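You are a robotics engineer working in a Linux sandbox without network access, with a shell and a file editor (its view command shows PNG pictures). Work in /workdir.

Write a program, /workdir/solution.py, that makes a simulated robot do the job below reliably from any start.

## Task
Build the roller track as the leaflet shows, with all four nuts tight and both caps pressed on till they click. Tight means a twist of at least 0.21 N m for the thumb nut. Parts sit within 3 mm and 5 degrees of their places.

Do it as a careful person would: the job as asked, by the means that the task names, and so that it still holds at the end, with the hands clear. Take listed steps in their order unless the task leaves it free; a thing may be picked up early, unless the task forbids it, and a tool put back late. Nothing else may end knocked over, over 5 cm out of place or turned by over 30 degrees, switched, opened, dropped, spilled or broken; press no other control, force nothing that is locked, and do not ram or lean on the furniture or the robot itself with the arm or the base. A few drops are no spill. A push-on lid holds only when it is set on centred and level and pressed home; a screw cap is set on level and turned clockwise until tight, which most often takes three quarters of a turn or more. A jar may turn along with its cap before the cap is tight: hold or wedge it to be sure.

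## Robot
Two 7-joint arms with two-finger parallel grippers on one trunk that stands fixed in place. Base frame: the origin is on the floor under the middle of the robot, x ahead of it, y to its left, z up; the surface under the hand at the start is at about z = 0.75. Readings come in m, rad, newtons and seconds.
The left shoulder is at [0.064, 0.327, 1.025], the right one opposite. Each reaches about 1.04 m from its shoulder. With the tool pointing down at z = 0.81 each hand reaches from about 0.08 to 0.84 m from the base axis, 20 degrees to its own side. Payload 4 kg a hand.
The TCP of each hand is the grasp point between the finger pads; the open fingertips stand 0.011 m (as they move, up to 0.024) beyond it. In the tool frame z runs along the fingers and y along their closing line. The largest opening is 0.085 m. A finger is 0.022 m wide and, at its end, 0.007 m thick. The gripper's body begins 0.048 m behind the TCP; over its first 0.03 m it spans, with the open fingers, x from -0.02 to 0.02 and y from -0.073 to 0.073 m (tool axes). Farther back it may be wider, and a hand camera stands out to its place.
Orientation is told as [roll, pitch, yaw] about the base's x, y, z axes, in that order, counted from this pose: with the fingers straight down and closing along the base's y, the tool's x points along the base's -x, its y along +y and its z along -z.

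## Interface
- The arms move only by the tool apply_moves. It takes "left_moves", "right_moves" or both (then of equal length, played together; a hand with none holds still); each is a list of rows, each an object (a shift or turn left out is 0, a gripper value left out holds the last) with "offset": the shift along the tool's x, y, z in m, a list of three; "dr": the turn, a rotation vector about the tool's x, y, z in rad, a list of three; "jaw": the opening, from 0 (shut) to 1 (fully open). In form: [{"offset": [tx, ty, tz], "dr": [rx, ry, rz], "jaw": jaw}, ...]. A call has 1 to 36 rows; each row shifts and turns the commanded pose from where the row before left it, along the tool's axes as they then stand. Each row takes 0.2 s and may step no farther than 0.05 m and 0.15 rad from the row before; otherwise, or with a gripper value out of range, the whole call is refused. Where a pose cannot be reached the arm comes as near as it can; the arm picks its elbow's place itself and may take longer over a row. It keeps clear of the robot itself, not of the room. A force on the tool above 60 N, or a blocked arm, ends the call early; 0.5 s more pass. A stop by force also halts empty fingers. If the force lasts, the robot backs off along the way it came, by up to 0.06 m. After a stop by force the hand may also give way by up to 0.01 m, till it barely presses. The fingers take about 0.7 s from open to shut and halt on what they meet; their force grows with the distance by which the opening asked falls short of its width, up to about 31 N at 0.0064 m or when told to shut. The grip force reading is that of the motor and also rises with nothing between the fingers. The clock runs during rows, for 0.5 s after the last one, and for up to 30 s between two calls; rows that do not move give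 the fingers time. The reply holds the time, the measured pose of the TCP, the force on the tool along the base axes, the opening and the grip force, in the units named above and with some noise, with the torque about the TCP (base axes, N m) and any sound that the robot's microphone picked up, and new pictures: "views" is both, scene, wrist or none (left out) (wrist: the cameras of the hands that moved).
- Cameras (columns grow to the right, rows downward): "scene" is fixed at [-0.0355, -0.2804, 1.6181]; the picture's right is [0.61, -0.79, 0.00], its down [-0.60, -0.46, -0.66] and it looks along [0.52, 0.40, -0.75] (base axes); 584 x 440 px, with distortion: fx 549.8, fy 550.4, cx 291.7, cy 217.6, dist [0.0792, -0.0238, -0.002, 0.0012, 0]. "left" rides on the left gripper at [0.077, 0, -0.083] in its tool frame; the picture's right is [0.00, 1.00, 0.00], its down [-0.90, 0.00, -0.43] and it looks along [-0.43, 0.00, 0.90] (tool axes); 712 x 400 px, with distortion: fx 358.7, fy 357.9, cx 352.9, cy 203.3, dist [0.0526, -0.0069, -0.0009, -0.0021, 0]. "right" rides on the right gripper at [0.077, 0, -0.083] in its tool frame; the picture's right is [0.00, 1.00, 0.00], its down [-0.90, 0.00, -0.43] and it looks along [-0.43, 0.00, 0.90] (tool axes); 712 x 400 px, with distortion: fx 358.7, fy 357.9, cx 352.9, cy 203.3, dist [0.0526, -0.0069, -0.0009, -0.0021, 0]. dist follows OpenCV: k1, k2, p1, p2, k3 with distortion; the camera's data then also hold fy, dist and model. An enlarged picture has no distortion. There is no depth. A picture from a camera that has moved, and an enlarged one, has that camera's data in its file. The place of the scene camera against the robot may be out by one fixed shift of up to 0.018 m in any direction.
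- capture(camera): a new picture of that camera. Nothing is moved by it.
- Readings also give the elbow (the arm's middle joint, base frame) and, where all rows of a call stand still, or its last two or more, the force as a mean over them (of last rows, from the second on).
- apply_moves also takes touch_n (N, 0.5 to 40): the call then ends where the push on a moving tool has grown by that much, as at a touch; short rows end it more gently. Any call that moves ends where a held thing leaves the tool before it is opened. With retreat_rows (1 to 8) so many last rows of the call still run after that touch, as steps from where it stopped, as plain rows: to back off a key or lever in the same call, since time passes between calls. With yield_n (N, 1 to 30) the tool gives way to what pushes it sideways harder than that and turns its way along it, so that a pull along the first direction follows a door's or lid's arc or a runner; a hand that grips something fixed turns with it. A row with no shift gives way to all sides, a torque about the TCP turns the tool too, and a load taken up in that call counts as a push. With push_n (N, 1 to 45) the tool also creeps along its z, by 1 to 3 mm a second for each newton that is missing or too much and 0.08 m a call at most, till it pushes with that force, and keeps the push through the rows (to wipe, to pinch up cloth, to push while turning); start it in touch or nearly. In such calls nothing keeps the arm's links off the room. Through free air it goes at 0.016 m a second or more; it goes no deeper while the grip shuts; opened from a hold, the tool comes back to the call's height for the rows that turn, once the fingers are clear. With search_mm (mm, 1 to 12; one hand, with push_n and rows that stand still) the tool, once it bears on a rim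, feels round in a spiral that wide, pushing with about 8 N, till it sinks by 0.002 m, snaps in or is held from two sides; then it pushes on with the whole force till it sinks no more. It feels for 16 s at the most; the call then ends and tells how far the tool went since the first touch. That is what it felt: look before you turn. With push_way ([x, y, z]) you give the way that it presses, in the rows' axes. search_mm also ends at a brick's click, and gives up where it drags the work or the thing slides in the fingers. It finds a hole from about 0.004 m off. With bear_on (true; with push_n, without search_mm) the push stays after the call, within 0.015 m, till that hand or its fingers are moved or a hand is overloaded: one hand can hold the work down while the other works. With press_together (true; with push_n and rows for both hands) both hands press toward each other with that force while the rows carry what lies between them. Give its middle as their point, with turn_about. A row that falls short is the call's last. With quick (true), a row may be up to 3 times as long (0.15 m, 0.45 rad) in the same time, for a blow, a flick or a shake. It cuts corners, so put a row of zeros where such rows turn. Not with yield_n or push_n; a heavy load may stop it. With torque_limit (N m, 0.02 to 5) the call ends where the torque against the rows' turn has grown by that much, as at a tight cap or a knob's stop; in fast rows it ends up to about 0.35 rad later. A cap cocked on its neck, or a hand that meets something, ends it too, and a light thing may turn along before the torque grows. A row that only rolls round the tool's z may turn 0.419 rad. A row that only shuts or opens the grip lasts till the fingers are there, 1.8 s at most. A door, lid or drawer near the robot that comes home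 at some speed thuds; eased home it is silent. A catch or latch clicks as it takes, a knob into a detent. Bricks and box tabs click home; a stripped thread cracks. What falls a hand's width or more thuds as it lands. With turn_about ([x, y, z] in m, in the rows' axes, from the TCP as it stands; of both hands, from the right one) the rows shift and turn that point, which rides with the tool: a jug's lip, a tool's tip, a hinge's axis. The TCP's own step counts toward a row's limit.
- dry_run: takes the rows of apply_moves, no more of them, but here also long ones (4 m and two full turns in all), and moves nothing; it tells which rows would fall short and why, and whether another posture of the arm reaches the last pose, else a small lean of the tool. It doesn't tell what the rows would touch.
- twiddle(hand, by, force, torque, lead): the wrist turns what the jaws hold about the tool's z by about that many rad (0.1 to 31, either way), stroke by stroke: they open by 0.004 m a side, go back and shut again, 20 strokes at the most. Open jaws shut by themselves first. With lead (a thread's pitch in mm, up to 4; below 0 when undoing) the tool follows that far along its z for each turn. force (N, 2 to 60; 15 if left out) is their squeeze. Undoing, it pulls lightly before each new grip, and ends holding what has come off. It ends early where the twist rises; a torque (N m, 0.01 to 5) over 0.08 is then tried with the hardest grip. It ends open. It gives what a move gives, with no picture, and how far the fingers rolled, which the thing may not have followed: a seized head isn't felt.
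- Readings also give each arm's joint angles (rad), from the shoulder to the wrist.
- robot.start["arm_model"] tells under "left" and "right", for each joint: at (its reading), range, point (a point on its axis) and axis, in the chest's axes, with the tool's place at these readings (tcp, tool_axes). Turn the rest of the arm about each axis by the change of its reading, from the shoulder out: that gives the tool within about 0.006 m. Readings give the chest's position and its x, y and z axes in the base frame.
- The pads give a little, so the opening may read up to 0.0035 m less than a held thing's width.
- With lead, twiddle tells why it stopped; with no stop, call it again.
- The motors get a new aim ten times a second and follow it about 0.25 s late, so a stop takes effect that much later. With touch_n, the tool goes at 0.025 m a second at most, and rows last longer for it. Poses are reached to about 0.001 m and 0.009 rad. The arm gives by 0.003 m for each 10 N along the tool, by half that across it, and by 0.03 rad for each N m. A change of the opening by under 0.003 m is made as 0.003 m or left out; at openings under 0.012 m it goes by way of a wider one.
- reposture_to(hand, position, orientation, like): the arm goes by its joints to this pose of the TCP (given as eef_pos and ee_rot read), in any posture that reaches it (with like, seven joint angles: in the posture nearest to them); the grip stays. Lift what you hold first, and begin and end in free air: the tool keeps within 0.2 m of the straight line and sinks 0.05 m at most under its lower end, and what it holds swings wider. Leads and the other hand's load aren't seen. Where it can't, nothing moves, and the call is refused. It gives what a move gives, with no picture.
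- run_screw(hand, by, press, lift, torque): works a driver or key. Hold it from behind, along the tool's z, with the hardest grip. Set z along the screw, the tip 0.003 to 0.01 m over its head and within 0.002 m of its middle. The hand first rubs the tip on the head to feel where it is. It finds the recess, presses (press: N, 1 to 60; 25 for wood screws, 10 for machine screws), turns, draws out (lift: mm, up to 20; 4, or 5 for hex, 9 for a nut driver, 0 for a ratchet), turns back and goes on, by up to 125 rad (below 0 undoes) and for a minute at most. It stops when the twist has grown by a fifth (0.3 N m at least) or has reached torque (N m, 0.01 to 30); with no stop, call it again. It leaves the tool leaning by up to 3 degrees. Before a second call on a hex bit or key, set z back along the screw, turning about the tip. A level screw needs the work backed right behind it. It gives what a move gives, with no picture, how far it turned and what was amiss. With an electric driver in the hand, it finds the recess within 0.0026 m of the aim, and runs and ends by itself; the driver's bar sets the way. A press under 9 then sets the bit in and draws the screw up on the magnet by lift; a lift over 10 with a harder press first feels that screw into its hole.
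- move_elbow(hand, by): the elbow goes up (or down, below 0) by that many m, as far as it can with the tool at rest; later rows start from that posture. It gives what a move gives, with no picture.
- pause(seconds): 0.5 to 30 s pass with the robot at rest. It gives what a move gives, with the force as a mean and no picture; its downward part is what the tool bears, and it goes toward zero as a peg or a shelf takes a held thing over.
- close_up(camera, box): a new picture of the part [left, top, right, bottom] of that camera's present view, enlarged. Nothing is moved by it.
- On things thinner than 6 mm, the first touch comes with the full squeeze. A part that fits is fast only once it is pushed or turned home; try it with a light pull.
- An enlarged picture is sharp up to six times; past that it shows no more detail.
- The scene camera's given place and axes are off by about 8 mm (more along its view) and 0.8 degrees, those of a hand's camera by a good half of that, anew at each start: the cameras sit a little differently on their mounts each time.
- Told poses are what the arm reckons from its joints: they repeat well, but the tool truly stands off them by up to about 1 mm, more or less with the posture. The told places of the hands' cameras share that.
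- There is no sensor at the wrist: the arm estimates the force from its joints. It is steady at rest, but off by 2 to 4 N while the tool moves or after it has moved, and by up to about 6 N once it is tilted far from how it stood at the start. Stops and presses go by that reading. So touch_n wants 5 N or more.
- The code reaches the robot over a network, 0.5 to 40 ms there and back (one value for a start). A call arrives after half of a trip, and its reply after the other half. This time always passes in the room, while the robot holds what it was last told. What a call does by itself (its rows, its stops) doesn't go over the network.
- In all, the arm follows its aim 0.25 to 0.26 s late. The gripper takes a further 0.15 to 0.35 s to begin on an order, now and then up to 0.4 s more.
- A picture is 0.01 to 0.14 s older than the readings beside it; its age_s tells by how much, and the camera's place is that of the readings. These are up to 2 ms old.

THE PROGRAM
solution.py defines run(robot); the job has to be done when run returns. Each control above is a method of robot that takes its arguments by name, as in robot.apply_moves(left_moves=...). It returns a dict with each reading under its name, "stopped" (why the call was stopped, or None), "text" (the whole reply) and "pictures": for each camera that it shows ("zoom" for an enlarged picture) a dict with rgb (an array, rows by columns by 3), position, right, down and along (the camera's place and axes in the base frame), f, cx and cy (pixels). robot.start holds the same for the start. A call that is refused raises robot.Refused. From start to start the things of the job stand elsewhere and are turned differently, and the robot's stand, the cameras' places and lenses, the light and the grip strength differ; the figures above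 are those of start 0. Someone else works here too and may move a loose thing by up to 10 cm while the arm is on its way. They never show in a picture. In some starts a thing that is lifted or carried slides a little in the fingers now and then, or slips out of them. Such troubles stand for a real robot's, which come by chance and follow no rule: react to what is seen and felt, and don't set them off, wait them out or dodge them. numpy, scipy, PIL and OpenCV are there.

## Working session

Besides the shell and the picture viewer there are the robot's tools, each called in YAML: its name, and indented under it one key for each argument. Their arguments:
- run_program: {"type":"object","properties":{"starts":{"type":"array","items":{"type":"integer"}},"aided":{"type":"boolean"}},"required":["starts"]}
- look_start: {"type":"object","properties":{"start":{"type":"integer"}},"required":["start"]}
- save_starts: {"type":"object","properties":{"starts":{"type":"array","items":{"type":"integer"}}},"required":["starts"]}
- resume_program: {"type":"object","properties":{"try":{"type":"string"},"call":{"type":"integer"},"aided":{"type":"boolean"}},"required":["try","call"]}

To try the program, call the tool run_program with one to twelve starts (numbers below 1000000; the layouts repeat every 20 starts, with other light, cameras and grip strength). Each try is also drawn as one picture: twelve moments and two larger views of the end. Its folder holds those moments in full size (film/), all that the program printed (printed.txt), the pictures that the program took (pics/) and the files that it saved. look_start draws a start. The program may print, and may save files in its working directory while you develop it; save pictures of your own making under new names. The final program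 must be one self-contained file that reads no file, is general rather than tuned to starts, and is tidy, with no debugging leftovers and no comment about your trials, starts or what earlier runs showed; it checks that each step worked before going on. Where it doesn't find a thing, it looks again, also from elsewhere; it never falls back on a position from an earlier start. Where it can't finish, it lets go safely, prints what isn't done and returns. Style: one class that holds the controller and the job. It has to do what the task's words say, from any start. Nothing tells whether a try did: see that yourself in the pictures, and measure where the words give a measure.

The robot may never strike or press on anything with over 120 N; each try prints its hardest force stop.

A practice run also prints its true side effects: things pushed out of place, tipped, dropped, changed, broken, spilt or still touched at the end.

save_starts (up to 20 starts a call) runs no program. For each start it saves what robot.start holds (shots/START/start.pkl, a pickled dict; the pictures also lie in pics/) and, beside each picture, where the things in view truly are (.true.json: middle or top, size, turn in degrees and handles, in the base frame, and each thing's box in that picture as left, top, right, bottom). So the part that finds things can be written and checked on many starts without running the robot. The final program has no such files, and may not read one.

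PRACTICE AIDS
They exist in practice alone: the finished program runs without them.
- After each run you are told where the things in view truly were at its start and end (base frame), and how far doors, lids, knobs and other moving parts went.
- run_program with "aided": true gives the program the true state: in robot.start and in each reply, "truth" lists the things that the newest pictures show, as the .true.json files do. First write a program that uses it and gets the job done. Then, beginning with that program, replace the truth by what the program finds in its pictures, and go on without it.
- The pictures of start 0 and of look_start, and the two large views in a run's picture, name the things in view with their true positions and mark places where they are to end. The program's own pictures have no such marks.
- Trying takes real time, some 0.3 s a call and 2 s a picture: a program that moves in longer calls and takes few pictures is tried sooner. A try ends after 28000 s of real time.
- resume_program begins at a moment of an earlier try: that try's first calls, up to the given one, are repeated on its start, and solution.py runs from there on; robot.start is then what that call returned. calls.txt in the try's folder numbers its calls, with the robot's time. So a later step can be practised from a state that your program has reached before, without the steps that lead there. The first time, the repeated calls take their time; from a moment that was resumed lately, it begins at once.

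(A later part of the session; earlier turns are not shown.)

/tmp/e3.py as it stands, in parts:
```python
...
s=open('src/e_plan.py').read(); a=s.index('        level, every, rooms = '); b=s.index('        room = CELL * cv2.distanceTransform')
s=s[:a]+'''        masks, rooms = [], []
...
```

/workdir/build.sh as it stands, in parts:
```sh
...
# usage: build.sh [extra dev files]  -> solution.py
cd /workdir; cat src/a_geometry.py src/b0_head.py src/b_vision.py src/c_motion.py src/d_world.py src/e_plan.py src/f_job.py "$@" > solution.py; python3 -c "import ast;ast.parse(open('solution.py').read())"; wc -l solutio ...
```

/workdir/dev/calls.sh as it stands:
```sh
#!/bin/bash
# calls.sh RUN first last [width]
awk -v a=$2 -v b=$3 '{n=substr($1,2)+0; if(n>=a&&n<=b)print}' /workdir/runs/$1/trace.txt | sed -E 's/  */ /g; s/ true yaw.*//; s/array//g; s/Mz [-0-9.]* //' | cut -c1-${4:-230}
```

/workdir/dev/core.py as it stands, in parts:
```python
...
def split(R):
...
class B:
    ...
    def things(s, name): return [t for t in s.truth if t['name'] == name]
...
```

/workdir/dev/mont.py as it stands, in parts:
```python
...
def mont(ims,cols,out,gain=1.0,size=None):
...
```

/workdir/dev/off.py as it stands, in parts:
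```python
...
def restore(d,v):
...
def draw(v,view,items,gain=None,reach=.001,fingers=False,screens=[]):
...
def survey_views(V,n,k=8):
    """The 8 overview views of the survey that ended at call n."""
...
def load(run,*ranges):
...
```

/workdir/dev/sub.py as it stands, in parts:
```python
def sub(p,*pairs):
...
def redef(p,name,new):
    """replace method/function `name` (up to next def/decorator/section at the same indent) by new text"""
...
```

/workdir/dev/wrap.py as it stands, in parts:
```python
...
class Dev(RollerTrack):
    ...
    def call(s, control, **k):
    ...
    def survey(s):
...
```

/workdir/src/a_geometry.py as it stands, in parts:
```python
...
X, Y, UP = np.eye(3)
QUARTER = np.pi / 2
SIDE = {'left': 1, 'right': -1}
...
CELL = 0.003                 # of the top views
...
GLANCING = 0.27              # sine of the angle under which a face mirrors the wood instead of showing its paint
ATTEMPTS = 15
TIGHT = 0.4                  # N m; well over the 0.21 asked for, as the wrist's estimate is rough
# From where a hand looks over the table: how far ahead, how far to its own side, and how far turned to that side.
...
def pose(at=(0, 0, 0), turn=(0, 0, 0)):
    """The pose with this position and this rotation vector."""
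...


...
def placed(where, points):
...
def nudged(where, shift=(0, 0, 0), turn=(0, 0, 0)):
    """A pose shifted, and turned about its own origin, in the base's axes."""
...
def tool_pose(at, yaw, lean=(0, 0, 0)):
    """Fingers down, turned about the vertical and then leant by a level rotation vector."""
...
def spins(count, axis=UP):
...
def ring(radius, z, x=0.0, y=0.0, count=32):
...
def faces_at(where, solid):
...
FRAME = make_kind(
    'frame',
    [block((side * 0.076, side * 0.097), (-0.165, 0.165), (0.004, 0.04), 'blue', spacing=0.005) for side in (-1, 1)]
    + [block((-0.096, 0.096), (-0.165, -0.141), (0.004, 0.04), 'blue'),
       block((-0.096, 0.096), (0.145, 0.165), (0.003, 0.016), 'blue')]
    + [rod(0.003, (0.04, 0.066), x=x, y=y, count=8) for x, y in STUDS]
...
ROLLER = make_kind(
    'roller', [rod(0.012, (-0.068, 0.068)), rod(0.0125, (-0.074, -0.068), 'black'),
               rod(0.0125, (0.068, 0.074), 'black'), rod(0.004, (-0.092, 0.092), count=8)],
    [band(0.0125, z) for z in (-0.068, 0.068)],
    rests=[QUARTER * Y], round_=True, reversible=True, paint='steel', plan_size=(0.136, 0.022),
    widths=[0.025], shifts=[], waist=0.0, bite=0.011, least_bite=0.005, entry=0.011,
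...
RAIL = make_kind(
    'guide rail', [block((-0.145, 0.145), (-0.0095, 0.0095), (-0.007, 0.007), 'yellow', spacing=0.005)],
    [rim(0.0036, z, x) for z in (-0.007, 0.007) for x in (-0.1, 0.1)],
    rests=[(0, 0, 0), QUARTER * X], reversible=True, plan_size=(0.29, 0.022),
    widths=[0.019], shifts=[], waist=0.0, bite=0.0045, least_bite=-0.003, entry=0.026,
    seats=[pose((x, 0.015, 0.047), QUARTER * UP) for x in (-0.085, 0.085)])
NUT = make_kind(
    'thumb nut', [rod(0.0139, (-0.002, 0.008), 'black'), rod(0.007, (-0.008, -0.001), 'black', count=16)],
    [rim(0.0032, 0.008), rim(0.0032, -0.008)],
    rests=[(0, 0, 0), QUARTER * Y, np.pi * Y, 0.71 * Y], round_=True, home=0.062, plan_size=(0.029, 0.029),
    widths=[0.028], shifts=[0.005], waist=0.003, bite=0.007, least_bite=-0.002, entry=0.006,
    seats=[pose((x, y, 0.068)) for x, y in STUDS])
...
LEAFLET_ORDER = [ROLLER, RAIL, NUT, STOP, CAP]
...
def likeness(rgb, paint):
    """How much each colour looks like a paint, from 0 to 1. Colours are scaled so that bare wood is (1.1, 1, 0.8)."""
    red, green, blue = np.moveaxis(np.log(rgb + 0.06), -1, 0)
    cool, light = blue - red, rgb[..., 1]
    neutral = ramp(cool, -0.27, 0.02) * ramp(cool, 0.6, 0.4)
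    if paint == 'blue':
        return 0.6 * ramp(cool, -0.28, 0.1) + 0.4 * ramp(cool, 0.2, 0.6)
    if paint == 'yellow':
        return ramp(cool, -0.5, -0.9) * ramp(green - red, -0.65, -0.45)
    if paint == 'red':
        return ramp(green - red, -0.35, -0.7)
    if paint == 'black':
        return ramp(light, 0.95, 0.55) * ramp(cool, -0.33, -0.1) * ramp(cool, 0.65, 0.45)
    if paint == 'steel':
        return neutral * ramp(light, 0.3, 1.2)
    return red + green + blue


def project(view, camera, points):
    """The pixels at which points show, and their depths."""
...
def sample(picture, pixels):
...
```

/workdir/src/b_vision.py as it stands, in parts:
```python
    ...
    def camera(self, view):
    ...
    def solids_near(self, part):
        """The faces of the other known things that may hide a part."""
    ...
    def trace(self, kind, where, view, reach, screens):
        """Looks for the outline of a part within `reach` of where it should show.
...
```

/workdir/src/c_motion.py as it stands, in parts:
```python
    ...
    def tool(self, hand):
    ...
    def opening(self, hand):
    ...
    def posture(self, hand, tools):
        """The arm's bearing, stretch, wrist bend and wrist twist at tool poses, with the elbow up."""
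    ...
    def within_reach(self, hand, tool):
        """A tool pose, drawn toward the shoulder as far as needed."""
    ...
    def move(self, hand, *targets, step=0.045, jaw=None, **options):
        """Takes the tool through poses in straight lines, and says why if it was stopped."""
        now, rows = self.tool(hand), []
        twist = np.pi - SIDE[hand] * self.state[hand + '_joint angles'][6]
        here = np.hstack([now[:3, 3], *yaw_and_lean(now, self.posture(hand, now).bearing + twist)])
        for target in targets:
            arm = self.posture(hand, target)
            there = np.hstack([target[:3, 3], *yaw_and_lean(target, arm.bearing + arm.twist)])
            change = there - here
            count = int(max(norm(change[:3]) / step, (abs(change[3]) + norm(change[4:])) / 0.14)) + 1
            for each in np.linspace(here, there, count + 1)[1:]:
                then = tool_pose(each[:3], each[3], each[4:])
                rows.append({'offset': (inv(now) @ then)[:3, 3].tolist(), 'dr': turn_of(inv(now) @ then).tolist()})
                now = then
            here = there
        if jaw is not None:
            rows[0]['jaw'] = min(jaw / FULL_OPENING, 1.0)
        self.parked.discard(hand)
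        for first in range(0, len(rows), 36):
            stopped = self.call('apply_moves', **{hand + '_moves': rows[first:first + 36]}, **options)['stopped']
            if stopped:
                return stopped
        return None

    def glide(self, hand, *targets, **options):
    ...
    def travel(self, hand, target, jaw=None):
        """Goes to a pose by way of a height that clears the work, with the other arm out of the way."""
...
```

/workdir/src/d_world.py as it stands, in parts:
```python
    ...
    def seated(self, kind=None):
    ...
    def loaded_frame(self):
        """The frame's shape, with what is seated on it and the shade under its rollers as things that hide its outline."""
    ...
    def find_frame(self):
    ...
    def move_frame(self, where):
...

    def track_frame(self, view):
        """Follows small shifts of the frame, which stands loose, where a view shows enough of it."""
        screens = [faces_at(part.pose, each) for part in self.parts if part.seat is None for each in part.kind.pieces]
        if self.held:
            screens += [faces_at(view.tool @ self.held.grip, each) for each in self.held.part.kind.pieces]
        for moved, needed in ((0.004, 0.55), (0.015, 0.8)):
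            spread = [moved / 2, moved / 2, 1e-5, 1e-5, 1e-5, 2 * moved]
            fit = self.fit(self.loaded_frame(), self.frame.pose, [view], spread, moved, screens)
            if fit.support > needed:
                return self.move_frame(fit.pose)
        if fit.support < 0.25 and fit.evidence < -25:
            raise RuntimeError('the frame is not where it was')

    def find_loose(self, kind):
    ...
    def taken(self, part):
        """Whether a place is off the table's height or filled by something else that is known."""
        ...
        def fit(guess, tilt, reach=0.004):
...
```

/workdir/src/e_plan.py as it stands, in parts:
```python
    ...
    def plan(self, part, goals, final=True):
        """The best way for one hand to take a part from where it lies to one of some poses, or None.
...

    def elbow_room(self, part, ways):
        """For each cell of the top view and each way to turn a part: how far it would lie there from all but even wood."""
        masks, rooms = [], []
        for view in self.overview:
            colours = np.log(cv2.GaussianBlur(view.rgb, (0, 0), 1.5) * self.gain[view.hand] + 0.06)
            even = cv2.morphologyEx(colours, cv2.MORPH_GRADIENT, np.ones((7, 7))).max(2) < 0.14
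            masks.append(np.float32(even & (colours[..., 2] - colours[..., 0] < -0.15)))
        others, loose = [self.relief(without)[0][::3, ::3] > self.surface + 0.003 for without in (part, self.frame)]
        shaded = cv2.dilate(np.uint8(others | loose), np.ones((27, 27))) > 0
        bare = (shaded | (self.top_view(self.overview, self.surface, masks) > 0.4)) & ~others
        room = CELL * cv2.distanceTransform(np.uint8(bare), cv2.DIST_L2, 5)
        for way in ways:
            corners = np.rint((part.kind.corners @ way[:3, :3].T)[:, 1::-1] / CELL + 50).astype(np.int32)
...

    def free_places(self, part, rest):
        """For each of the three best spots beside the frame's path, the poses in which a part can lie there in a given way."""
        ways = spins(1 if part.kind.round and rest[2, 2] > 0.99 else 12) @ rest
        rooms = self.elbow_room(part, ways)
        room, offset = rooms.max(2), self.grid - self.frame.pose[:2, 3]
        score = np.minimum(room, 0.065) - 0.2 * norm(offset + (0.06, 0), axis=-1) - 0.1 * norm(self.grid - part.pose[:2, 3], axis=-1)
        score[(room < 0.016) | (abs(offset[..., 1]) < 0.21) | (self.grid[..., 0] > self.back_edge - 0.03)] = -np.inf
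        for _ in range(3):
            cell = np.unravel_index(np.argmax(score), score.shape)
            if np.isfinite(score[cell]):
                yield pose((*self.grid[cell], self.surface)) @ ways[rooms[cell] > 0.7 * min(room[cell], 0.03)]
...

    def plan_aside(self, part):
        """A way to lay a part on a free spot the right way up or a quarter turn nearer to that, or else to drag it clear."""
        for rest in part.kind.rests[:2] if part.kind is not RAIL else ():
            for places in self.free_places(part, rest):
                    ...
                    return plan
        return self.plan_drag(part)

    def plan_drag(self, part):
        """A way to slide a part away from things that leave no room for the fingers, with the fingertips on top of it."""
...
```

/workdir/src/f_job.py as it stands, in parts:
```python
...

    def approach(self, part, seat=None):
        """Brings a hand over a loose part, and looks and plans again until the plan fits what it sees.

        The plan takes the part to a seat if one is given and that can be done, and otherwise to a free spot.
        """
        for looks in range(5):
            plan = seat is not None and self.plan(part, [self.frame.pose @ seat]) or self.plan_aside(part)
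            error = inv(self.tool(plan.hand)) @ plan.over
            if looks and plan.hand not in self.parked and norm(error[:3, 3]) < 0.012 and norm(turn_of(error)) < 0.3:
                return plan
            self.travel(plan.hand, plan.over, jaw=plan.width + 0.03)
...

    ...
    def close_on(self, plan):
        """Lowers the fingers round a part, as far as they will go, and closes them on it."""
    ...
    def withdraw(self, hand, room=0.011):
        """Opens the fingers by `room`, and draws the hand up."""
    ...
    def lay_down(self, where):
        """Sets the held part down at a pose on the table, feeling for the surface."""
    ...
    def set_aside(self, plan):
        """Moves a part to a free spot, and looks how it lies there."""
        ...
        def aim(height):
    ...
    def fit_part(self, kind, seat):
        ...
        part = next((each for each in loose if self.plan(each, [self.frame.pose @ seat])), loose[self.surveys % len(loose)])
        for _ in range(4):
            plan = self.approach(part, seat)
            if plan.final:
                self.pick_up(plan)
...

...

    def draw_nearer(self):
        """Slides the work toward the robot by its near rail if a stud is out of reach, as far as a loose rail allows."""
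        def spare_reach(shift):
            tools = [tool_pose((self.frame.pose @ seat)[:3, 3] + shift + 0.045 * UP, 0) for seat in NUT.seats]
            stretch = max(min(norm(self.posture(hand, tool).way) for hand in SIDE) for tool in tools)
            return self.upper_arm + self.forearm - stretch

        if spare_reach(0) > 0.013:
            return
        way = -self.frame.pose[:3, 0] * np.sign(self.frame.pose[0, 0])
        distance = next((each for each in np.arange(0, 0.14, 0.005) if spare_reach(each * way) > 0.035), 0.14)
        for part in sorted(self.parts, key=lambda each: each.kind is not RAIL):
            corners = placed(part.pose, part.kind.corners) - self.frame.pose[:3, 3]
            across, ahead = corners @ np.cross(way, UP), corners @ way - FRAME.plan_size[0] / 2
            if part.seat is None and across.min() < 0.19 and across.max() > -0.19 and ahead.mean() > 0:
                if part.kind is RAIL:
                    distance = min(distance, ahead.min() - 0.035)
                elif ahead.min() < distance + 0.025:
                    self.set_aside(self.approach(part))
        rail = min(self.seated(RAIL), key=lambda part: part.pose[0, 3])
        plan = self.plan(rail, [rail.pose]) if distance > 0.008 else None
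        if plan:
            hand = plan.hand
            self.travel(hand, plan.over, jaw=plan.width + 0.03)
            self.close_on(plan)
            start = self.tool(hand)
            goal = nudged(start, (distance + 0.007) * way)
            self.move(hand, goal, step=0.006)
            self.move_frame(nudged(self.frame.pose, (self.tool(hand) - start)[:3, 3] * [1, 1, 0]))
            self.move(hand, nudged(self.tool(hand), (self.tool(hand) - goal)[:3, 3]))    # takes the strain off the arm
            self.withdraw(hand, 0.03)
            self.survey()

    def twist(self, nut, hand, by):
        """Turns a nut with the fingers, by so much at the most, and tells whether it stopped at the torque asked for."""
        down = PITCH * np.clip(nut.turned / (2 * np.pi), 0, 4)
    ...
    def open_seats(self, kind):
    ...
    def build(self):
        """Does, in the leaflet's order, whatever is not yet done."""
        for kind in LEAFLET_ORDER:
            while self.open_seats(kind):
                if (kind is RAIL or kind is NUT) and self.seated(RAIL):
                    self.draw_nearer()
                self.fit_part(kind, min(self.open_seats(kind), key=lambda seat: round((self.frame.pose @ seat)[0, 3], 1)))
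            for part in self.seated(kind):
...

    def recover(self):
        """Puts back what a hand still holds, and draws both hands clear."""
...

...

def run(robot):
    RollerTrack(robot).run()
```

```bash
cd /workdir; cat > /tmp/x6.py <<'E'
exec(open('/workdir/dev/off.py').read())
ims=[]
d,V=load('014_start45',(76,76),(182,182),(377,377))
for v in V:
    restore(d,v); kind=ROLLER if v.n<300 else NUT
    c={76:(.6956,.378,.7727),182:(.479,.379,.773),377:(.4896,-.0078,.826)}[v.n]
    p=min((p for p in d.parts if p.kind is kind),key=lambda p:norm(p.pose[:3,3]-c)); T=p.pose.copy(); T[:3,3]=c
    ims.append(draw(d,v,[(kind,T)],screens=d.solids_near(p)))
mont(ims,2,'/tmp/a.png')
E
python3 /tmp/x6.py; grep calib runs/014_*/trace.txt | sed 's/runs.014_start//; s/.trace.txt//; s/frame .* err/err/; s/true.*//; s/  */ /g'
```

```text
43:#27 t38 calib right [ 4.7 -0. -0.9] [9.2 3.5 0. ] sup 0.68 err [ 0.4 -1.4 -0. ] 
43:#55 t86 calib left [ 7.2 -0.5 1.6] [-7.9 -0.8 -2.9] sup 0.73 err [ 0.5 -0.8 -0. ] 
44:#27 t42 calib right [3.9 0.1 1.7] [-6.4 6.8 -1.8] sup 0.73 err [-0.1 0.2 -0.7] 
44:#55 t90 calib left [ 2.2 -0.3 -2.9] [ 1.8 -8.8 1.9] sup 0.63 err [-0.5 -0. -0.7] 
45:#27 t37 calib right [-3. 0.8 -4.8] [ 5.4 -6.1 -2.5] sup 0.68 err [ 0.4 0.4 -0.4] 
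45:#55 t82 calib left [-2.5 -1.6 7.5] [-12. -3.1 -2.9] sup 0.68 err [ 0.3 0.5 -0.4] 
46:#27 t40 calib right [ 4.1 -1.5 1.3] [-1.7 8.8 -6.1] sup 0.94 err [ 0.6 0.1 -1.1] 
46:#55 t88 calib left [-2.2 1.6 5.9] [-5.2 9. 4.7] sup 0.71 err [ 1. 0. -1.1] 
47:#27 t38 calib right [-1.9 3.3 8.9] [-10.9 1.6 -7.7] sup 0.69 err [-0.6 0.3 -1.9] 
47:#55 t85 calib left [-3.8 0.6 -4.8] [ 2.5 -6.2 -3.5] sup 0.71 err [-0.5 0.5 -1.9] 
48:#27 t37 calib right [-1.6 -0.2 7.6] [ -1.6 -10. -3.8] sup 0.67 err [ 0.1 0. -3.5] 
48:#55 t84 calib left [ 2.5 -3.1 1.7] [-9.9 0. -7.7] sup 0.72 err [-0.5 -0.9 -3.5] 
50:#27 t37 calib right [ 3.1 -2.4 -1.8] [-7. -1.8 6. ] sup 0.67 err [ 0.6 -0.4 0.8] 
50:#55 t82 calib left [ 0.2 -1.5 -0.2] [-9.2 2.3 -4.8] sup 0.65 err [-0.1 -1.3 0.8] 
51:#27 t43 calib right [3.4 0. 4.9] [ 3.1 -5.3 1.9] sup 0.69 err [-0.8 1.2 -0.7] 
51:#55 t86 calib left [-0.3 -1.8 1.6] [ -0.2 9.8 -14. ] sup 0.64 err [-0.2 -0.4 -0.7] 
54:#27 t48 calib right [ 4.4 1.2 -5.6] [-9.4 -4. -4. ] sup 0.73 err [-0.3 1.1 -0.9] 
54:#55 t92 calib left [-0.2 -2.6 -8.3] [6.5 1. 4.1] sup 0.72 err [ 0. 0.8 -0.9] 
56:#27 t40 calib right [-2.6 -0.9 -1.2] [-7.1 -2.7 -1.6] sup 0.73 err [ 0.2 1.1 -0.1] 
56:#55 t90 calib left [ 2. -5.1 6.7] [-7.8 -1.9 6.6] sup 0.75 err [ 0.4 0.9 -0.1] 
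57:#27 t38 calib right [-0.7 2.9 -0.1] [-3.5 -0.6 -2.5] sup 0.70 err [-0.5 -0.3 -1.2] 
57:#55 t84 calib left [-3.4 1.2 -0.3] [-2.6 0.1 -3. ] sup 0.72 err [ 0.5 -0.8 -1.2] 
58:#27 t39 calib right [-4.9 -1.7 -3.9] [-10. -3.2 -1.2] sup 0.70 err [ 0.4 -1. -0.2] 
58:#55 t85 calib left [-3.8 0.4 16.3] [ 4.8 7.3 -0.3] sup 0.68 err [ 0.4 -1.1 -0.2] 
```

View /tmp/a.png

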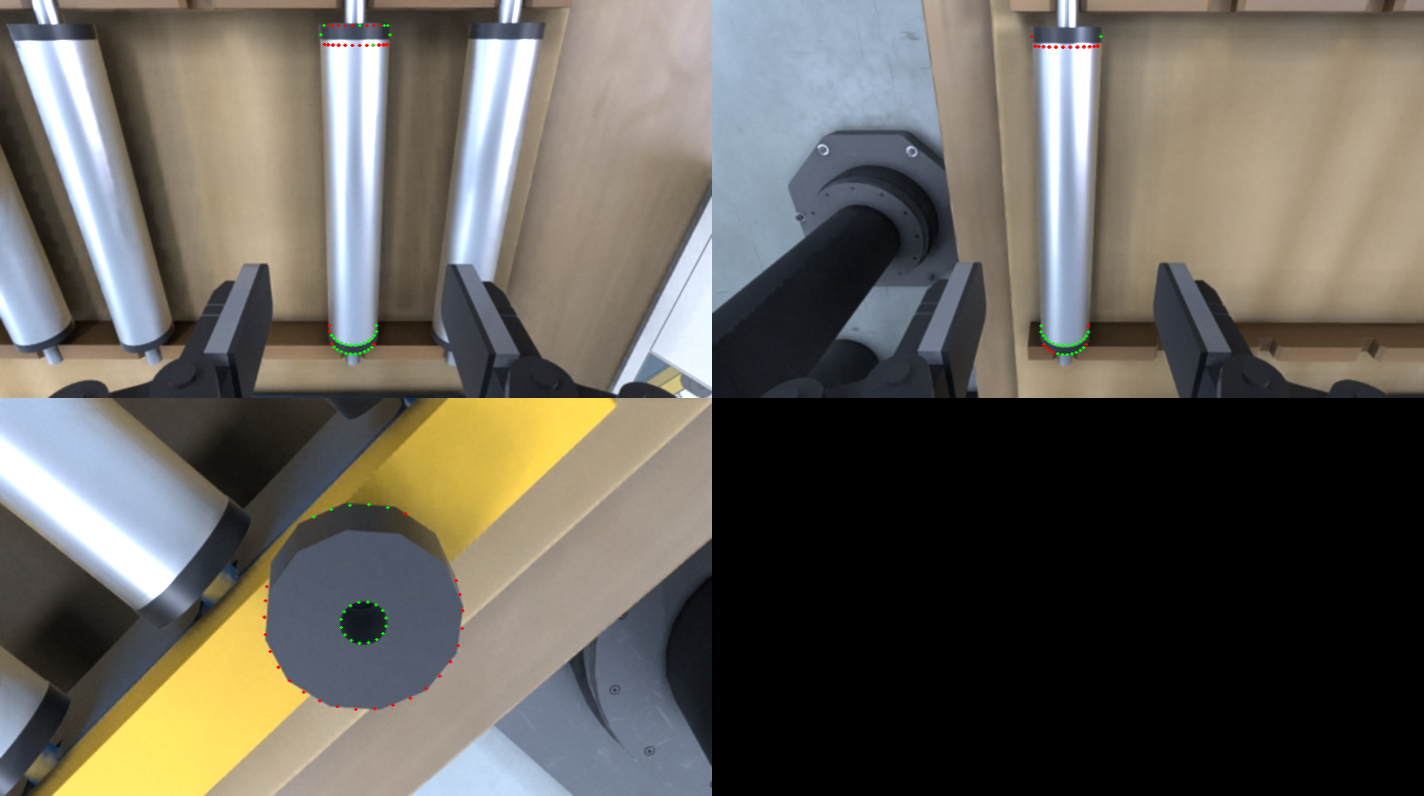

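```bash
cd /workdir; cat > /tmp/x7.py <<'E'
exec(open('/workdir/dev/off.py').read())
for run in sorted(os.listdir('/workdir/runs')):
    if run[:3] not in ('012','014'): continue
    L=[l for l in open(f'/workdir/runs/{run}/trace.txt') if re.search('confirm.*thumb',l)]
    ns=[int(l.split()[0][1:]) for l in L]; d,V=load(run,*[(n,n) for n in ns]); o=[]
    for v,l in zip(V,L):
        restore(d,v); c=np.array(re.search(r'nut \[(.*?)\]',l)[1].split(),float)
        rgb=np.median(sample(v.rgb,project(v,d.camera(v),c+ring(.009,.008)[None])[0])[0],0)*d.gain[v.hand]
        o.append((rgb[1],np.log((rgb[2]+.06)/(rgb[0]+.06)),float(re.search(r'sup (\S+)',l)[1]),np.median(v.rgb[...,1])))
    if o: print(run,' '.join('%.2f/%.2f/%.2f/%d'%x for x in sorted(o)[::-1][:4]),'| darkest %.2f'%min(o)[0], 'min sup', min(x[2] for x in o))
E
python3 /tmp/x7.py; tail -2 /tmp/x5.out
```

```text
012_start21 0.48/0.20/0.80/51 0.48/0.18/0.84/49 0.46/0.18/0.71/40 0.41/0.18/0.86/71 | darkest 0.38 min sup 0.71
012_start22 0.84/0.17/0.68/75 0.79/0.18/0.84/68 0.79/0.17/0.85/65 0.75/0.18/0.81/91 | darkest 0.67 min sup 0.68
012_start23 0.53/0.18/0.85/69 0.50/0.19/0.87/70 0.49/0.20/0.70/72 0.48/0.20/0.85/66 | darkest 0.43 min sup 0.7
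012_start25 0.63/0.20/0.79/57 0.61/0.20/0.88/67 0.58/0.18/0.80/75 0.56/0.19/0.85/63 | darkest 0.45 min sup 0.79
012_start26 0.47/0.23/0.80/66 0.46/0.19/0.80/60 0.42/0.24/0.85/64 0.39/0.24/0.62/40 | darkest 0.36 min sup 0.62
012_start27 0.68/0.20/0.71/61 0.66/0.20/0.72/74 0.65/0.21/0.75/60 0.61/0.22/0.78/51 | darkest 0.49 min sup 0.71
012_start32 0.66/0.19/0.79/65 0.64/0.19/0.73/93 0.46/0.13/0.80/65 0.39/0.17/0.84/69 | darkest 0.34 min sup 0.73
012_start35 0.58/0.20/0.73/85 0.49/0.22/0.81/68 0.47/0.21/0.88/62 0.46/0.17/0.82/59 | darkest 0.37 min sup 0.73
012_start39 0.74/0.20/0.81/65 0.68/0.21/0.75/66 0.63/0.21/0.71/55 0.63/0.23/0.86/60 | darkest 0.49 min sup 0.71
014_start43 0.64/0.18/0.84/86 0.59/0.18/0.82/84 0.56/0.17/0.87/74 0.56/0.20/0.86/67 | darkest 0.47 min sup 0.82
014_start44 0.57/0.19/0.80/65 0.55/0.20/0.74/49 0.53/0.20/0.86/66 0.52/0.21/0.77/63 | darkest 0.49 min sup 0.74
014_start45 1.01/0.18/0.43/83 0.84/0.19/0.73/85 0.79/0.17/0.78/71 0.76/0.16/0.83/53 | darkest 0.64 min sup 0.43
014_start46 0.68/0.16/0.81/68 0.62/0.18/0.79/87 0.58/0.18/0.84/65 0.54/0.19/0.86/61 | darkest 0.50 min sup 0.79
014_start47 0.60/0.16/0.75/50 0.58/0.16/0.78/56 0.54/0.17/0.76/49 0.53/0.15/0.86/53 | darkest 0.44 min sup 0.72
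014_start48 0.77/0.16/0.87/62 0.58/0.19/0.83/56 0.53/0.20/0.85/43 0.53/0.19/0.86/77 | darkest 0.46 min sup 0.83
014_start50 0.72/0.20/0.87/73 0.71/0.15/0.79/76 0.62/0.17/0.83/64 0.56/0.16/0.83/65 | darkest 0.50 min sup 0.76
014_start51 0.52/0.14/0.81/64 0.52/0.15/0.85/70 0.49/0.22/0.79/40 0.48/0.22/0.86/45 | darkest 0.39 min sup 0.76
014_start54 0.73/0.16/0.76/98 0.71/0.14/0.79/73 0.67/0.17/0.87/95 0.63/0.16/0.73/52 | darkest 0.51 min sup 0.73
014_start56 0.66/0.16/0.86/48 0.64/0.17/0.73/71 0.60/0.15/0.83/61 0.57/0.18/0.87/71 | darkest 0.51 min sup 0.7
014_start57 0.70/0.22/0.84/56 0.54/0.21/0.74/54 0.51/0.20/0.82/53 0.50/0.21/0.83/52 | darkest 0.35 min sup 0.74
014_start58 0.65/0.17/0.69/37 0.63/0.18/0.74/86 0.50/0.19/0.87/82 0.48/0.20/0.85/55 | darkest 0.42 min sup 0.69
```

```bash
cd /workdir; sleep 120; cat /tmp/x5.out | tail -5; ps aux | grep x5 | head -2; free -m
```

```text
014_start43 289 12 95
014_start44 55 12 138
014_start44 234 12 166
014_start44 307 12 193
014_start44 363 12 223
agent     5897  0.0  0.0   4320  2676 ?        S    03:53   0:00 grep x5
               total        used        free      shared  buff/cache   available
Mem:            3984         588        2401          13        1232        3396
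Swap:              0           0           0
```

```bash
cd /workdir; pkill -f x5.py; cp -r src /tmp/src_014; sed -i "s/return ramp(light, 0.95, 0.55) \* ramp(cool, -0.33, -0.1)/return ramp(light, 1.45, 0.6) * ramp(cool, -0.3, -0.05)/" src/a_geometry.py; grep -n "1.45" src/a_geometry.py; nohup python3 /tmp/x5.py > /tmp/x5.out 2>&1 &
cd /workdir; cat > /tmp/x8.py <<'E'
exec(open('/workdir/dev/off.py').read())
d,V=load('014_start46',(218,218),(251,251)); v=V[0]; restore(d,v); d.parked={'right'}; d.back_edge=.82
rail=[p for p in d.parts if p.kind is RAIL and p.seat is None]
print(len(rail))
restore(d,V[1]); rail=[p for p in d.parts if p.kind is RAIL and p.seat is None][0]; seat=d.open_seats(RAIL)[0]
F=d.frame.pose.copy(); R=rail.pose.copy(); p=d.p; d.p=lambda *a:None
for shifts in ([],[.025,.05]):
  RAIL.shifts=shifts
  for dy in (-.02,0,.02):
    o=[]
    for dx in (-.015,-.008,0,.004,.008,.015,.025):
        d.move_frame(nudged(F,(dx,dy,0))); rail.pose=nudged(R,(0,0,-.001)); r=d.plan(rail,[d.frame.pose@seat])
        o.append('None' if not r else '%s %.1f l%.0f s%.0f z%.0f'%(r.hand[0],r.cost,np.degrees(np.arccos(-(r.tool[2,2]))),1e3*inv(r.grip)[0,3],1e3*r.spare))
    print(shifts,dy,' | '.join(o))
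E
python3 /tmp/x8.py
```

```text
268:        return ramp(light, 1.45, 0.6) * ramp(cool, -0.3, -0.05) * ramp(cool, 0.65, 0.45)
1
[] -0.02 None | r 2.8 l20 s7 z4 | None | r 4.0 l30 s-10 z1 | l 3.0 l30 s-10 z1 | None | None
[] 0 None | l 2.7 l20 s7 z4 | None | r 4.2 l30 s10 z1 | l 2.9 l30 s-10 z1 | None | None
[] 0.02 None | l 2.5 l20 s7 z4 | l 1.7 l20 s7 z5 | l 3.7 l30 s10 z1 | l 2.8 l30 s-10 z1 | l 3.0 l30 s-10 z1 | None
[0.025, 0.05] -0.02 None | r 2.8 l20 s7 z4 | l 3.0 l20 s-57 z5 | l 3.1 l20 s-57 z5 | l 3.0 l30 s-10 z1 | None | None
[0.025, 0.05] 0 None | l 2.7 l20 s7 z4 | l 2.7 l20 s57 z5 | l 2.8 l20 s57 z5 | l 2.9 l30 s-10 z1 | None | None
[0.025, 0.05] 0.02 None | l 2.5 l20 s7 z4 | l 1.7 l20 s7 z5 | l 2.7 l20 s57 z5 | l 2.8 l30 s-10 z1 | l 3.0 l30 s-10 z1 | l 4.4 l30 s-60 z1
```

```bash
cd /workdir; cat > /tmp/e4.py <<'E'
exec(open('/workdir/dev/sub.py').read())
redef('src/d_world.py','track_frame','''    def track_frame(self, view):
        """Follows shifts of the frame, which stands loose; the larger a shift, the more of a view has to speak for it."""
        screens = [faces_at(part.pose, each) for part in self.parts if part.seat is None for each in part.kind.pieces]
        if self.held:
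            screens += [faces_at(view.tool @ self.held.grip, each) for each in self.held.part.kind.pieces]
        fits = [self.fit(self.loaded_frame(), self.frame.pose, [view], [far / 2, far / 2, 1e-5, 1e-5, 1e-5, 2 * far],
                         far, screens) for far in (0.001, 0.004, 0.015)]
        best = np.argmax([fit.evidence - doubt for fit, doubt in zip(fits, (0, 8, 20))])
        if fits[best].support > (0.55, 0.55, 0.75)[best]:
            self.move_frame(fits[best].pose)
        elif all(fit.support < 0.25 and fit.evidence < -25 for fit in fits):
            raise RuntimeError('the frame is not where it was')
''')
sub('src/e_plan.py',
 ('def elbow_room(self, part, ways):\n        """For each cell of the top view and each way to turn a part: how far it would lie there from all but even wood."""',
  'def elbow_room(self, part, ways, lane=0.0):\n        """For each cell of the top view and each way to turn a part: how far it would lie there from all but even wood.\n\n        A `lane` of that half width, from the frame to the robot, counts as taken.\n        """'),
 ("        room = CELL * cv2.distanceTransform(np.uint8(bare), cv2.DIST_L2, 5)\n",
  "        bare &= abs(self.grid[..., 1] - self.frame.pose[1, 3]) >= lane\n        room = CELL * cv2.distanceTransform(np.uint8(bare), cv2.DIST_L2, 5)\n"),
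 ("rooms = self.elbow_room(part, ways)\n","rooms = self.elbow_room(part, ways, 0.175)\n"),
 ("(room < 0.016) | (abs(offset[..., 1]) < 0.21) | ","(room < 0.016) | "),
 ("part.kind.rests[:2] if part.kind is not RAIL else ():","part.kind.rests[:1 if part.kind is RAIL else 2]:"))
E
python3 /tmp/e4.py
cat > /tmp/x9.py <<'E'
exec(open('/workdir/dev/off.py').read())
for run in sorted(os.listdir('/workdir/runs')):
    if run[:3]!='014': continue
    L=[l for l in open(f'/workdir/runs/{run}/trace.txt') if ' survey frame' in l and "('rolle', [])" in l]
    for l in L[:2]:
        n=int(l.split()[0][1:]); d,V=load(run,(n-34,n)); W=survey_views(V,n,12); restore(d,W[-1]); d.overview=W; d.find_frame(); p=d.p; d.p=lambda *a:None
        d.back_edge=d.things[0]['centre'][0]+.11; d.parked=set(SIDE)
        rail=Record(kind=RAIL,pose=nudged(d.frame.pose@pose((-.15,0,.007),QUARTER*UP)),seat=None)
        ways=spins(12)@RAIL.rests[0]; R=d.elbow_room(rail,ways,.175).max(2); F=list(d.free_places(rail,RAIL.rests[0]))
        o=[]
        for f in F:
            c=np.rint((f[0][:2,3]-d.grid[0,0])/CELL).astype(int); r=d.plan(rail,f,final=False)
            o.append('(%.3f %.3f) room %.0f %s'%(f[0][0,3]-d.back_edge+.11,f[0][1,3]-d.frame.pose[1,3],1e3*R[tuple(c)],r and '%s %.1f'%(r.hand[0],r.cost)))
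        print(run,n,' | '.join(o),flush=True)
E
python3 /tmp/x9.py
```

```text
014_start43 218 (-0.055 0.257) room 18 None | (-0.058 -0.277) room 16 None | (-0.055 0.308) room 18 None
014_start43 289 (-0.055 0.257) room 18 l 0.3 | (-0.058 -0.277) room 16 r 0.6 | (-0.055 0.323) room 17 l 0.3
014_start44 234 (-0.057 0.293) room 17 None | (-0.051 -0.460) room 42 None | (0.000 -0.451) room 33 None
014_start44 307 (-0.057 0.307) room 17 l 0.3 | (-0.042 -0.467) room 51 r 0.4 | (0.009 -0.467) room 51 r 0.5
014_start45 302 (-0.054 0.265) room 18 None | (-0.051 -0.332) room 24 None | (-0.054 0.316) room 18 None
014_start45 358 (-0.051 -0.336) room 24 r 0.3 | (-0.039 -0.498) room 60 r 1.1 | (0.012 -0.498) room 60 r 1.1
014_start46 218 (-0.054 0.257) room 18 None | (-0.006 -0.289) room 24 None | (-0.054 0.326) room 17 None
014_start46 248 (-0.054 0.260) room 18 None | (-0.006 -0.289) room 24 None | (0.045 -0.289) room 24 None
014_start47 400 (-0.055 -0.235) room 18 l 3.0 | (-0.055 0.260) room 18 l 0.3 | (-0.064 -0.286) room 24 r 0.3
014_start48 224 (0.053 -0.202) room 21 None | (-0.055 0.284) room 17 None | (0.071 -0.271) room 16 None
014_start48 339 (-0.055 0.263) room 18 l 0.3 | (-0.055 0.314) room 17 l 0.3 | (0.002 -0.478) room 65 r 0.7
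014_start50 291 (-0.054 0.291) room 17 l 0.3 | (-0.039 -0.498) room 54 r 1.1 | (0.012 -0.498) room 54 r 1.1
014_start54 276 (-0.027 -0.492) room 63 r 1.0 | (0.024 -0.492) room 63 r 1.1 | (-0.063 -0.456) room 27 r 0.3
014_start54 337 (-0.063 -0.279) room 24 r 0.3 | (-0.021 -0.480) room 66 r 0.7 | (0.030 -0.474) room 60 r 0.7
014_start56 200 (-0.054 0.262) room 18 None | (-0.054 0.313) room 18 None | (0.015 -0.485) room 64 None
014_start57 421 (-0.060 -0.282) room 27 r 0.3 | (-0.054 0.258) room 18 l 0.3 | (-0.054 0.309) room 18 l 0.3
014_start58 972 (-0.059 -0.282) room 27 r 0.3 | (-0.002 -0.477) room 65 r 0.7 | (0.043 -0.450) room 39 r 0.6
014_start58 1206 (-0.062 -0.282) room 27 r 0.3 | (-0.053 0.258) room 18 l 0.3 | (-0.023 -0.480) room 66 r 0.7
```

```bash
cd /workdir; cat > /tmp/y1.py <<'E'
import re,glob
for f in sorted(glob.glob('/workdir/runs/01[24]_*/trace.txt')):
    last=None;o=[];n=0
    for l in open(f):
        m=re.match(r"#(\d+) t\d+ plan ([a-z ]+) \{\} \S+ \('(\w)\w+', (\S+), 'pick', array\(\[(.*?)\]\), 'place', array\(\[(.*?)\]",l)
        if m: last=m;n=0
        if ' inhand ' in l: n+=1
        if last and n and (' confirm ' in l or 'TROUBLE' in l):
            ln=lambda s:round(sum(float(x)**2 for x in s.split(',')[1:])**.5)
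            if float(last[4])>1.3 or n>1 or 'TROUB' in l: o.append(f"{last[2].split()[-1]}:{float(last[4]):.1f}/{ln(last[5])}/{ln(last[6])}/x{n}{'!' if 'TROUB' in l else ''}")
            last=None
    print(f.split('/')[-2][-2:],' '.join(o[:9]))
E
python3 /tmp/y1.py; cat /tmp/x5.out | wc -l
```

```text
21 stop:1.2/6/10/x1!
22 rail:2.7/30/30/x1 nut:1.6/20/20/x1
23 
24 roller:0.3/0/15/x3
25 stop:3.7/37/40/x1
26 roller:1.3/18/10/x3! roller:1.0/21/10/x3! roller:0.4/10/10/x3! rail:2.6/30/30/x1 nut:1.4/20/20/x1 stop:0.4/10/10/x1!
27 nut:1.4/11/30/x1
32 
35 roller:0.1/0/0/x2 rail:0.1/0/0/x3!
39 
43 
44 rail:2.5/30/30/x1 nut:1.7/20/20/x1
45 stop:4.0/37/40/x1
46 rail:2.6/30/30/x1 nut:1.4/20/20/x1
47 nut:1.3/21/20/x1 stop:1.6/10/10/x1
48 rail:0.0/0/0/x3!
50 
51 
54 nut:4.8/50/40/x1! nut:4.9/50/40/x1
56 
57 
58 roller:0.4/0/0/x3! roller:0.4/0/0/x3! roller:0.4/0/0/x3! roller:0.4/0/0/x3! roller:0.4/0/0/x3! roller:0.4/0/0/x3! roller:0.4/0/0/x3! roller:0.4/0/0/x3! roller:0.4/0/0/x3!
8
```

```bash
cd /workdir; cat > /tmp/e5.py <<'E'
exec(open('/workdir/dev/sub.py').read())
sub('src/e_plan.py',("(room < 0.016) | ","(room < 0.012) | "),
 ('''"""A way to lay a part on a free spot the right way up or a quarter turn nearer to that, or else to drag it clear."""''','''"""A way to lay a part on a free spot, the right way up or a quarter turn nearer to that; or None."""'''),
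 ("        return self.plan_drag(part)\n","        return None\n"))
sub('src/f_job.py',
 ("def approach(self, part, seat=None):","def approach(self, part, seat=None, limit=np.inf):"),
 ("The plan takes the part to a seat if one is given and that can be done, and otherwise to a free spot.","The plan takes the part to a seat if one is given and that costs less than `limit`, otherwise to a free spot."),
 ("            plan = seat is not None and self.plan(part, [self.frame.pose @ seat]) or self.plan_aside(part)\n",
  "            plan = seat is not None and self.plan(part, [self.frame.pose @ seat])\n            if not plan or plan.cost > limit:\n                plan = self.plan_aside(part) or plan or self.plan_drag(part)\n"),
 ("        for _ in range(4):\n            plan = self.approach(part, seat)\n","        for limit in (3, np.inf, np.inf, np.inf):\n            plan = self.approach(part, seat, limit)\n"),
 ('''        for _ in range(3):
            self.travel(hand, aim(kind.entry + 0.012))
''','''        for height in (0.012, 0.06, 0.012):    # from higher up, more of the frame is in sight
            self.travel(hand, self.within_reach(hand, aim(kind.entry + height)))
'''))
redef('src/f_job.py','draw_nearer','''    def draw_nearer(self):
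        """Slides the work toward the robot by its near rail if a stud is out of reach, after clearing the way."""
        way = -self.frame.pose[:3, 0] * np.sign(self.frame.pose[0, 0])

        def spare_reach(shift):
            tools = [tool_pose((self.frame.pose @ seat)[:3, 3] + shift * way + 0.045 * UP, 0) for seat in NUT.seats]
            stretch = max(min(norm(self.posture(hand, tool).way) for hand in SIDE) for tool in tools)
            return self.upper_arm + self.forearm - stretch

        def in_the_way(part):
            corners = placed(part.pose, part.kind.corners) - self.frame.pose[:3, 3]
            across, ahead = corners @ np.cross(way, UP), corners @ way - FRAME.plan_size[0] / 2
            return across.min() < 0.18 and across.max() > -0.18 and ahead.mean() > 0 and ahead.min() < distance + 0.04

        if spare_reach(0) > 0.013:
            return
        distance = next((each for each in np.arange(0, 0.14, 0.005) if spare_reach(each) > 0.035), 0.14)
        if any(map(in_the_way, self.parts)):
            self.survey()    # for the room that the rollers have left
        for part in list(filter(in_the_way, self.parts)):
            self.set_aside(self.approach(part))
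        rail = min(self.seated(RAIL), key=lambda part: part.pose[0, 3], default=None)
        plan = rail and self.plan(rail, [rail.pose])
        if plan:
            hand = plan.hand
            self.travel(hand, plan.over, jaw=plan.width + 0.03)
            self.close_on(plan)
            start = self.tool(hand)
            goal = nudged(start, (distance + 0.007) * way)
            self.move(hand, goal, step=0.006)
            self.move_frame(nudged(self.frame.pose, (self.tool(hand) - start)[:3, 3] * [1, 1, 0]))
            self.move(hand, nudged(self.tool(hand), (self.tool(hand) - goal)[:3, 3]))    # takes the strain off the arm
            self.withdraw(hand, 0.03)
            self.survey()
''')
E
python3 /tmp/e5.py; ./build.sh dev/wrap.py; for r in 43 44 46; do dev/ev.sh 014_start$r survey 110 | sed 's/z\[0. 0. 1.\]//; s/err.*//'| tr '\n' ' '; echo; done
```

```text
1311 solution.py
#55 t86 survey frame [0.6605 0.0736 0.7575]  x[ 1. -0.001]  #218 t315 survey frame [0.6122 0.0763 0.7575]  x[0.999 0.037]  #289 t434 survey frame [0.5697 0.0756 0.7575]  x[0.998 0.062]  
#55 t90 survey frame [ 0.7097 -0.0751 0.7568]  x[1. 0.001]  #234 t356 survey frame [ 0.6604 -0.0683 0.7568]  x[0.994 0.105]  #307 t488 survey frame [ 0.6089 -0.0703 0.7568]  x[0.992 0.129]  #363 t597 survey frame [ 0.6088 -0.0701 0.7568]  x[0.992 0.128]  
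#55 t88 survey frame [ 0.7108 -0.025 0.7564]  x[ 1. -0.001]  #218 t314 survey frame [ 0.6633 -0.0202 0.7564]  x[1. 0.026]  #248 t373 survey frame [ 0.6634 -0.0201 0.7564]  x[1. 0.026]  #304 t460 survey frame [ 0.6118 -0.0183 0.7564]  x[0.999 0.039]  #360 t566 survey frame [ 0.6119 -0.0184 0.7564]  x[0.999 0.041]  
```

```bash
cd /workdir; for r in 012_start26 014_start47 014_start48 014_start54; do for n in $(grep 'TROUBLE.*left the tool' runs/$r/trace.txt | cut -d' ' -f1 | tr -d '#'); do echo "== $r"; grep -E "^#($((n-12))|$((n-11))|$((n-10))|$((n-9))|$((n-8))|$((n-7))|$((n-6))|$((n-5))|$((n-4))) .*identify" runs/$r/trace.txt | tail -1 | sed 's/  */ /g; s/sup.*spill [0-9.]*//; s/x\[.*//'; dev/calls.sh $r $((n-1)) $n 90 | grep apply; awk -v n=$n '{k=substr($1,2)+0} k>n && /identify/ {print; c++; if(c>=1) exit}' runs/$r/trace.txt | sed 's/  */ /g; s/x\[.*err/err/' | cut -c1-170; done; done; cat /tmp/x5.out | wc -l
```

```text
== 012_start26
#369 t608 identify  guide rail [ 0.5175 -0.0199 0.7642] z[0. 0. 1.] 
#373 t614 apply l [ 0.5175 -0.0103 0.8097] [-0. 0.52 1.58] F [-1.9, -0.1, -1.2] w 0.0189 q
#374 t616 apply l [ 0.5859 -0.0061 0.9017] [0.01 0.52 1.58] F [0.2, -2.9, -1.6] w 0.0 q [-
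#399 t673 identify sup 0.93 last 0.90 spill 0.01 guide rail [ 0.5182 -0.0196 0.7647] z[0. 0. 1.] err [ 0.2 0.4 -0.3] true yaw -90.0 tilt 0
== 014_start47
#365 t1288 identify  cap [ 0.657 -0.2074 0.7564] z[-0. -0. 1.] 
#370 t1297 apply r [ 0.6576 -0.2069 0.7961] [ 0.01 -0. -1.07] F [-0.6, 2.0, -0.4] w 0.0161
#371 t1299 apply r [ 0.5521 -0.1644 0.901 ] [ 0. 0. -1.92] F [0.2, 1.1, 0.1] w 0.0 q [ 0.1
#404 t1356 identify sup 0.84 last 0.86 spill 0.00 cap [ 0.5797 -0.1657 0.7647] z[-0. 0. 1.] err [-0.3 0.3 -1.3] true yaw -106.0 tilt 0
== 014_start48
#304 t513 identify  thumb nut [ 0.4938 -0.3646 0.7613] z[0. 0. 1.] 
#309 t521 apply r [ 0.4939 -0.3648 0.8 ] [-0. -0. 3.12] F [0.6, 2.5, 1.8] w 0.0276 q [-0.1
#310 t524 apply r [ 0.526 -0.2665 0.8991] [ 0. -0. -2.4] F [1.0, 1.7, 1.0] w 0.0 q [-0. 0.
#342 t586 identify sup 0.93 last 0.87 spill 0.00 thumb nut [ 0.3241 -0.3233 0.762 ] z[ 0. -0. 1.] err [-0.9 0.7 -4. ] true yaw 51.0 tilt 0
== 014_start54
#240 t378 identify  thumb nut [ 0.414 -0.2109 0.7651] z[-0. 0. 1.] 
#245 t386 apply l [ 0.4144 -0.2112 0.805 ] [0. 0. 1.96] F [-0.8, -0.3, -0.9] w 0.0276 q [ 
#246 t388 apply l [ 0.4989 -0.1182 0.9026] [-0. 0. 1.53] F [1.2, 1.1, 0.8] w 0.0 q [ 0.6 0
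#280 t451 identify sup 0.91 last 0.83 spill 0.07 thumb nut [ 0.5245 -0.2781 0.7587] z[ 0. -0.19 0.98] err [-0.5 0.9 -0.3] true yaw 174.0 tilt 11
== 014_start54
#301 t489 identify  thumb nut [ 0.5045 -0.1683 0.7647] z[-0. -0. -1.] 
#306 t500 apply l [ 0.5129 -0.1584 0.8021] [0. 0.88 0.91] F [3.2, -0.6, 1.1] w 0.0272 q [ 
#307 t506 apply l [ 0.4619 -0.1163 0.9024] [ 0.54 -0.34 -2.53] F [3.0, 0.3, 0.2] w 0.0 q [
#340 t578 identify sup 0.88 last 0.84 spill 0.03 thumb nut [ 0.4441 -0.2544 0.7659] z[ 0. 0. -1.] err [ 0.1 0.6 -0.1] true yaw -109.0 tilt 180
10
```

```bash
cd /workdir; cat > /tmp/e6.py <<'E'
exec(open('/workdir/dev/sub.py').read())
s=open('src/f_job.py').read(); a=s.index('    def recover(self):'); b=s.index('def run(robot):')
s=s[:a]+'''    def put_back(self):
        """Lays what a hand still holds down where it came from."""
        self.call('pause', seconds=1)
        if self.held and self.opening(self.held.hand) > 0.008:
            self.lay_down(self.held.start)

    def left_to_do(self):
        """How many parts of each kind are not yet in place and fastened."""
        return {kind.name: len(kind.seats) - sum(part.home or not kind.home for part in self.seated(kind))
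                for kind in LEAFLET_ORDER}

    def attempt(self, step, *arguments):
        """Takes a step and tells whether it worked."""
        try:
            step(*arguments)
        except (RuntimeError, ValueError, self.robot.Refused) as trouble:
            self.report(trouble)
            return False
        return True

    def report(self, trouble):
        print(f'At {self.state["time"]:.0f} s: {trouble}.')

    def run(self):
        """Works until the job is done or has stopped getting any further, and leaves the hands clear."""
        setbacks = []
        while not (self.attempt(self.survey) and self.attempt(self.build)):
            self.attempt(self.put_back)
            self.held = None
            for hand in SIDE.keys() - self.parked:
                self.attempt(self.withdraw, hand)
            setbacks.append((sum(self.left_to_do().values()), -len(self.seated())))
            if len(setbacks) - np.argmin([each != min(setbacks) for each in setbacks]) >= PATIENCE:
                break
        for hand in SIDE:
            self.attempt(self.park, hand)
        for name, count in self.left_to_do().items():
            if count:
                print(f'Not done: {count} x {name}.')


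'''+s[b:]
s=s.replace('''        setbacks = []
''','''        furthest, setbacks = 0, 0
''').replace('''            setbacks.append((sum(self.left_to_do().values()), -len(self.seated())))
            if len(setbacks) - np.argmin([each != min(setbacks) for each in setbacks]) >= PATIENCE:
                break
''','''            progress = sum(1 + part.home for part in self.seated())
            furthest, setbacks = max(furthest, progress), 1 if progress > furthest else setbacks + 1
            if setbacks == PATIENCE:
                break
''').replace('''    def left_to_do(self):
        """How many parts of each kind are not yet in place and fastened."""
        return {kind.name: len(kind.seats) - sum(part.home or not kind.home for part in self.seated(kind))
                for kind in LEAFLET_ORDER}

''','').replace('''        for name, count in self.left_to_do().items():
            if count:
                print(f'Not done: {count} x {name}.')
''','''        for kind in LEAFLET_ORDER:
            missing = len(kind.seats) - sum(part.home or not kind.home for part in self.seated(kind))
            if missing:
                print(f'Not done: {missing} of {len(kind.seats)} {kind.name}s.')
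''')
open('src/f_job.py','w').write(s)
sub('src/a_geometry.py',("ATTEMPTS = 15\n","PATIENCE = 12                # setbacks in a row, with nothing gained, after which the job is given up\n"))
E
python3 /tmp/e6.py; sleep 500; cat /tmp/x5.out | tail -3
```

```text
014_start56 55 12 977
014_start56 200 12 1003
014_start57 55 12 1046
```

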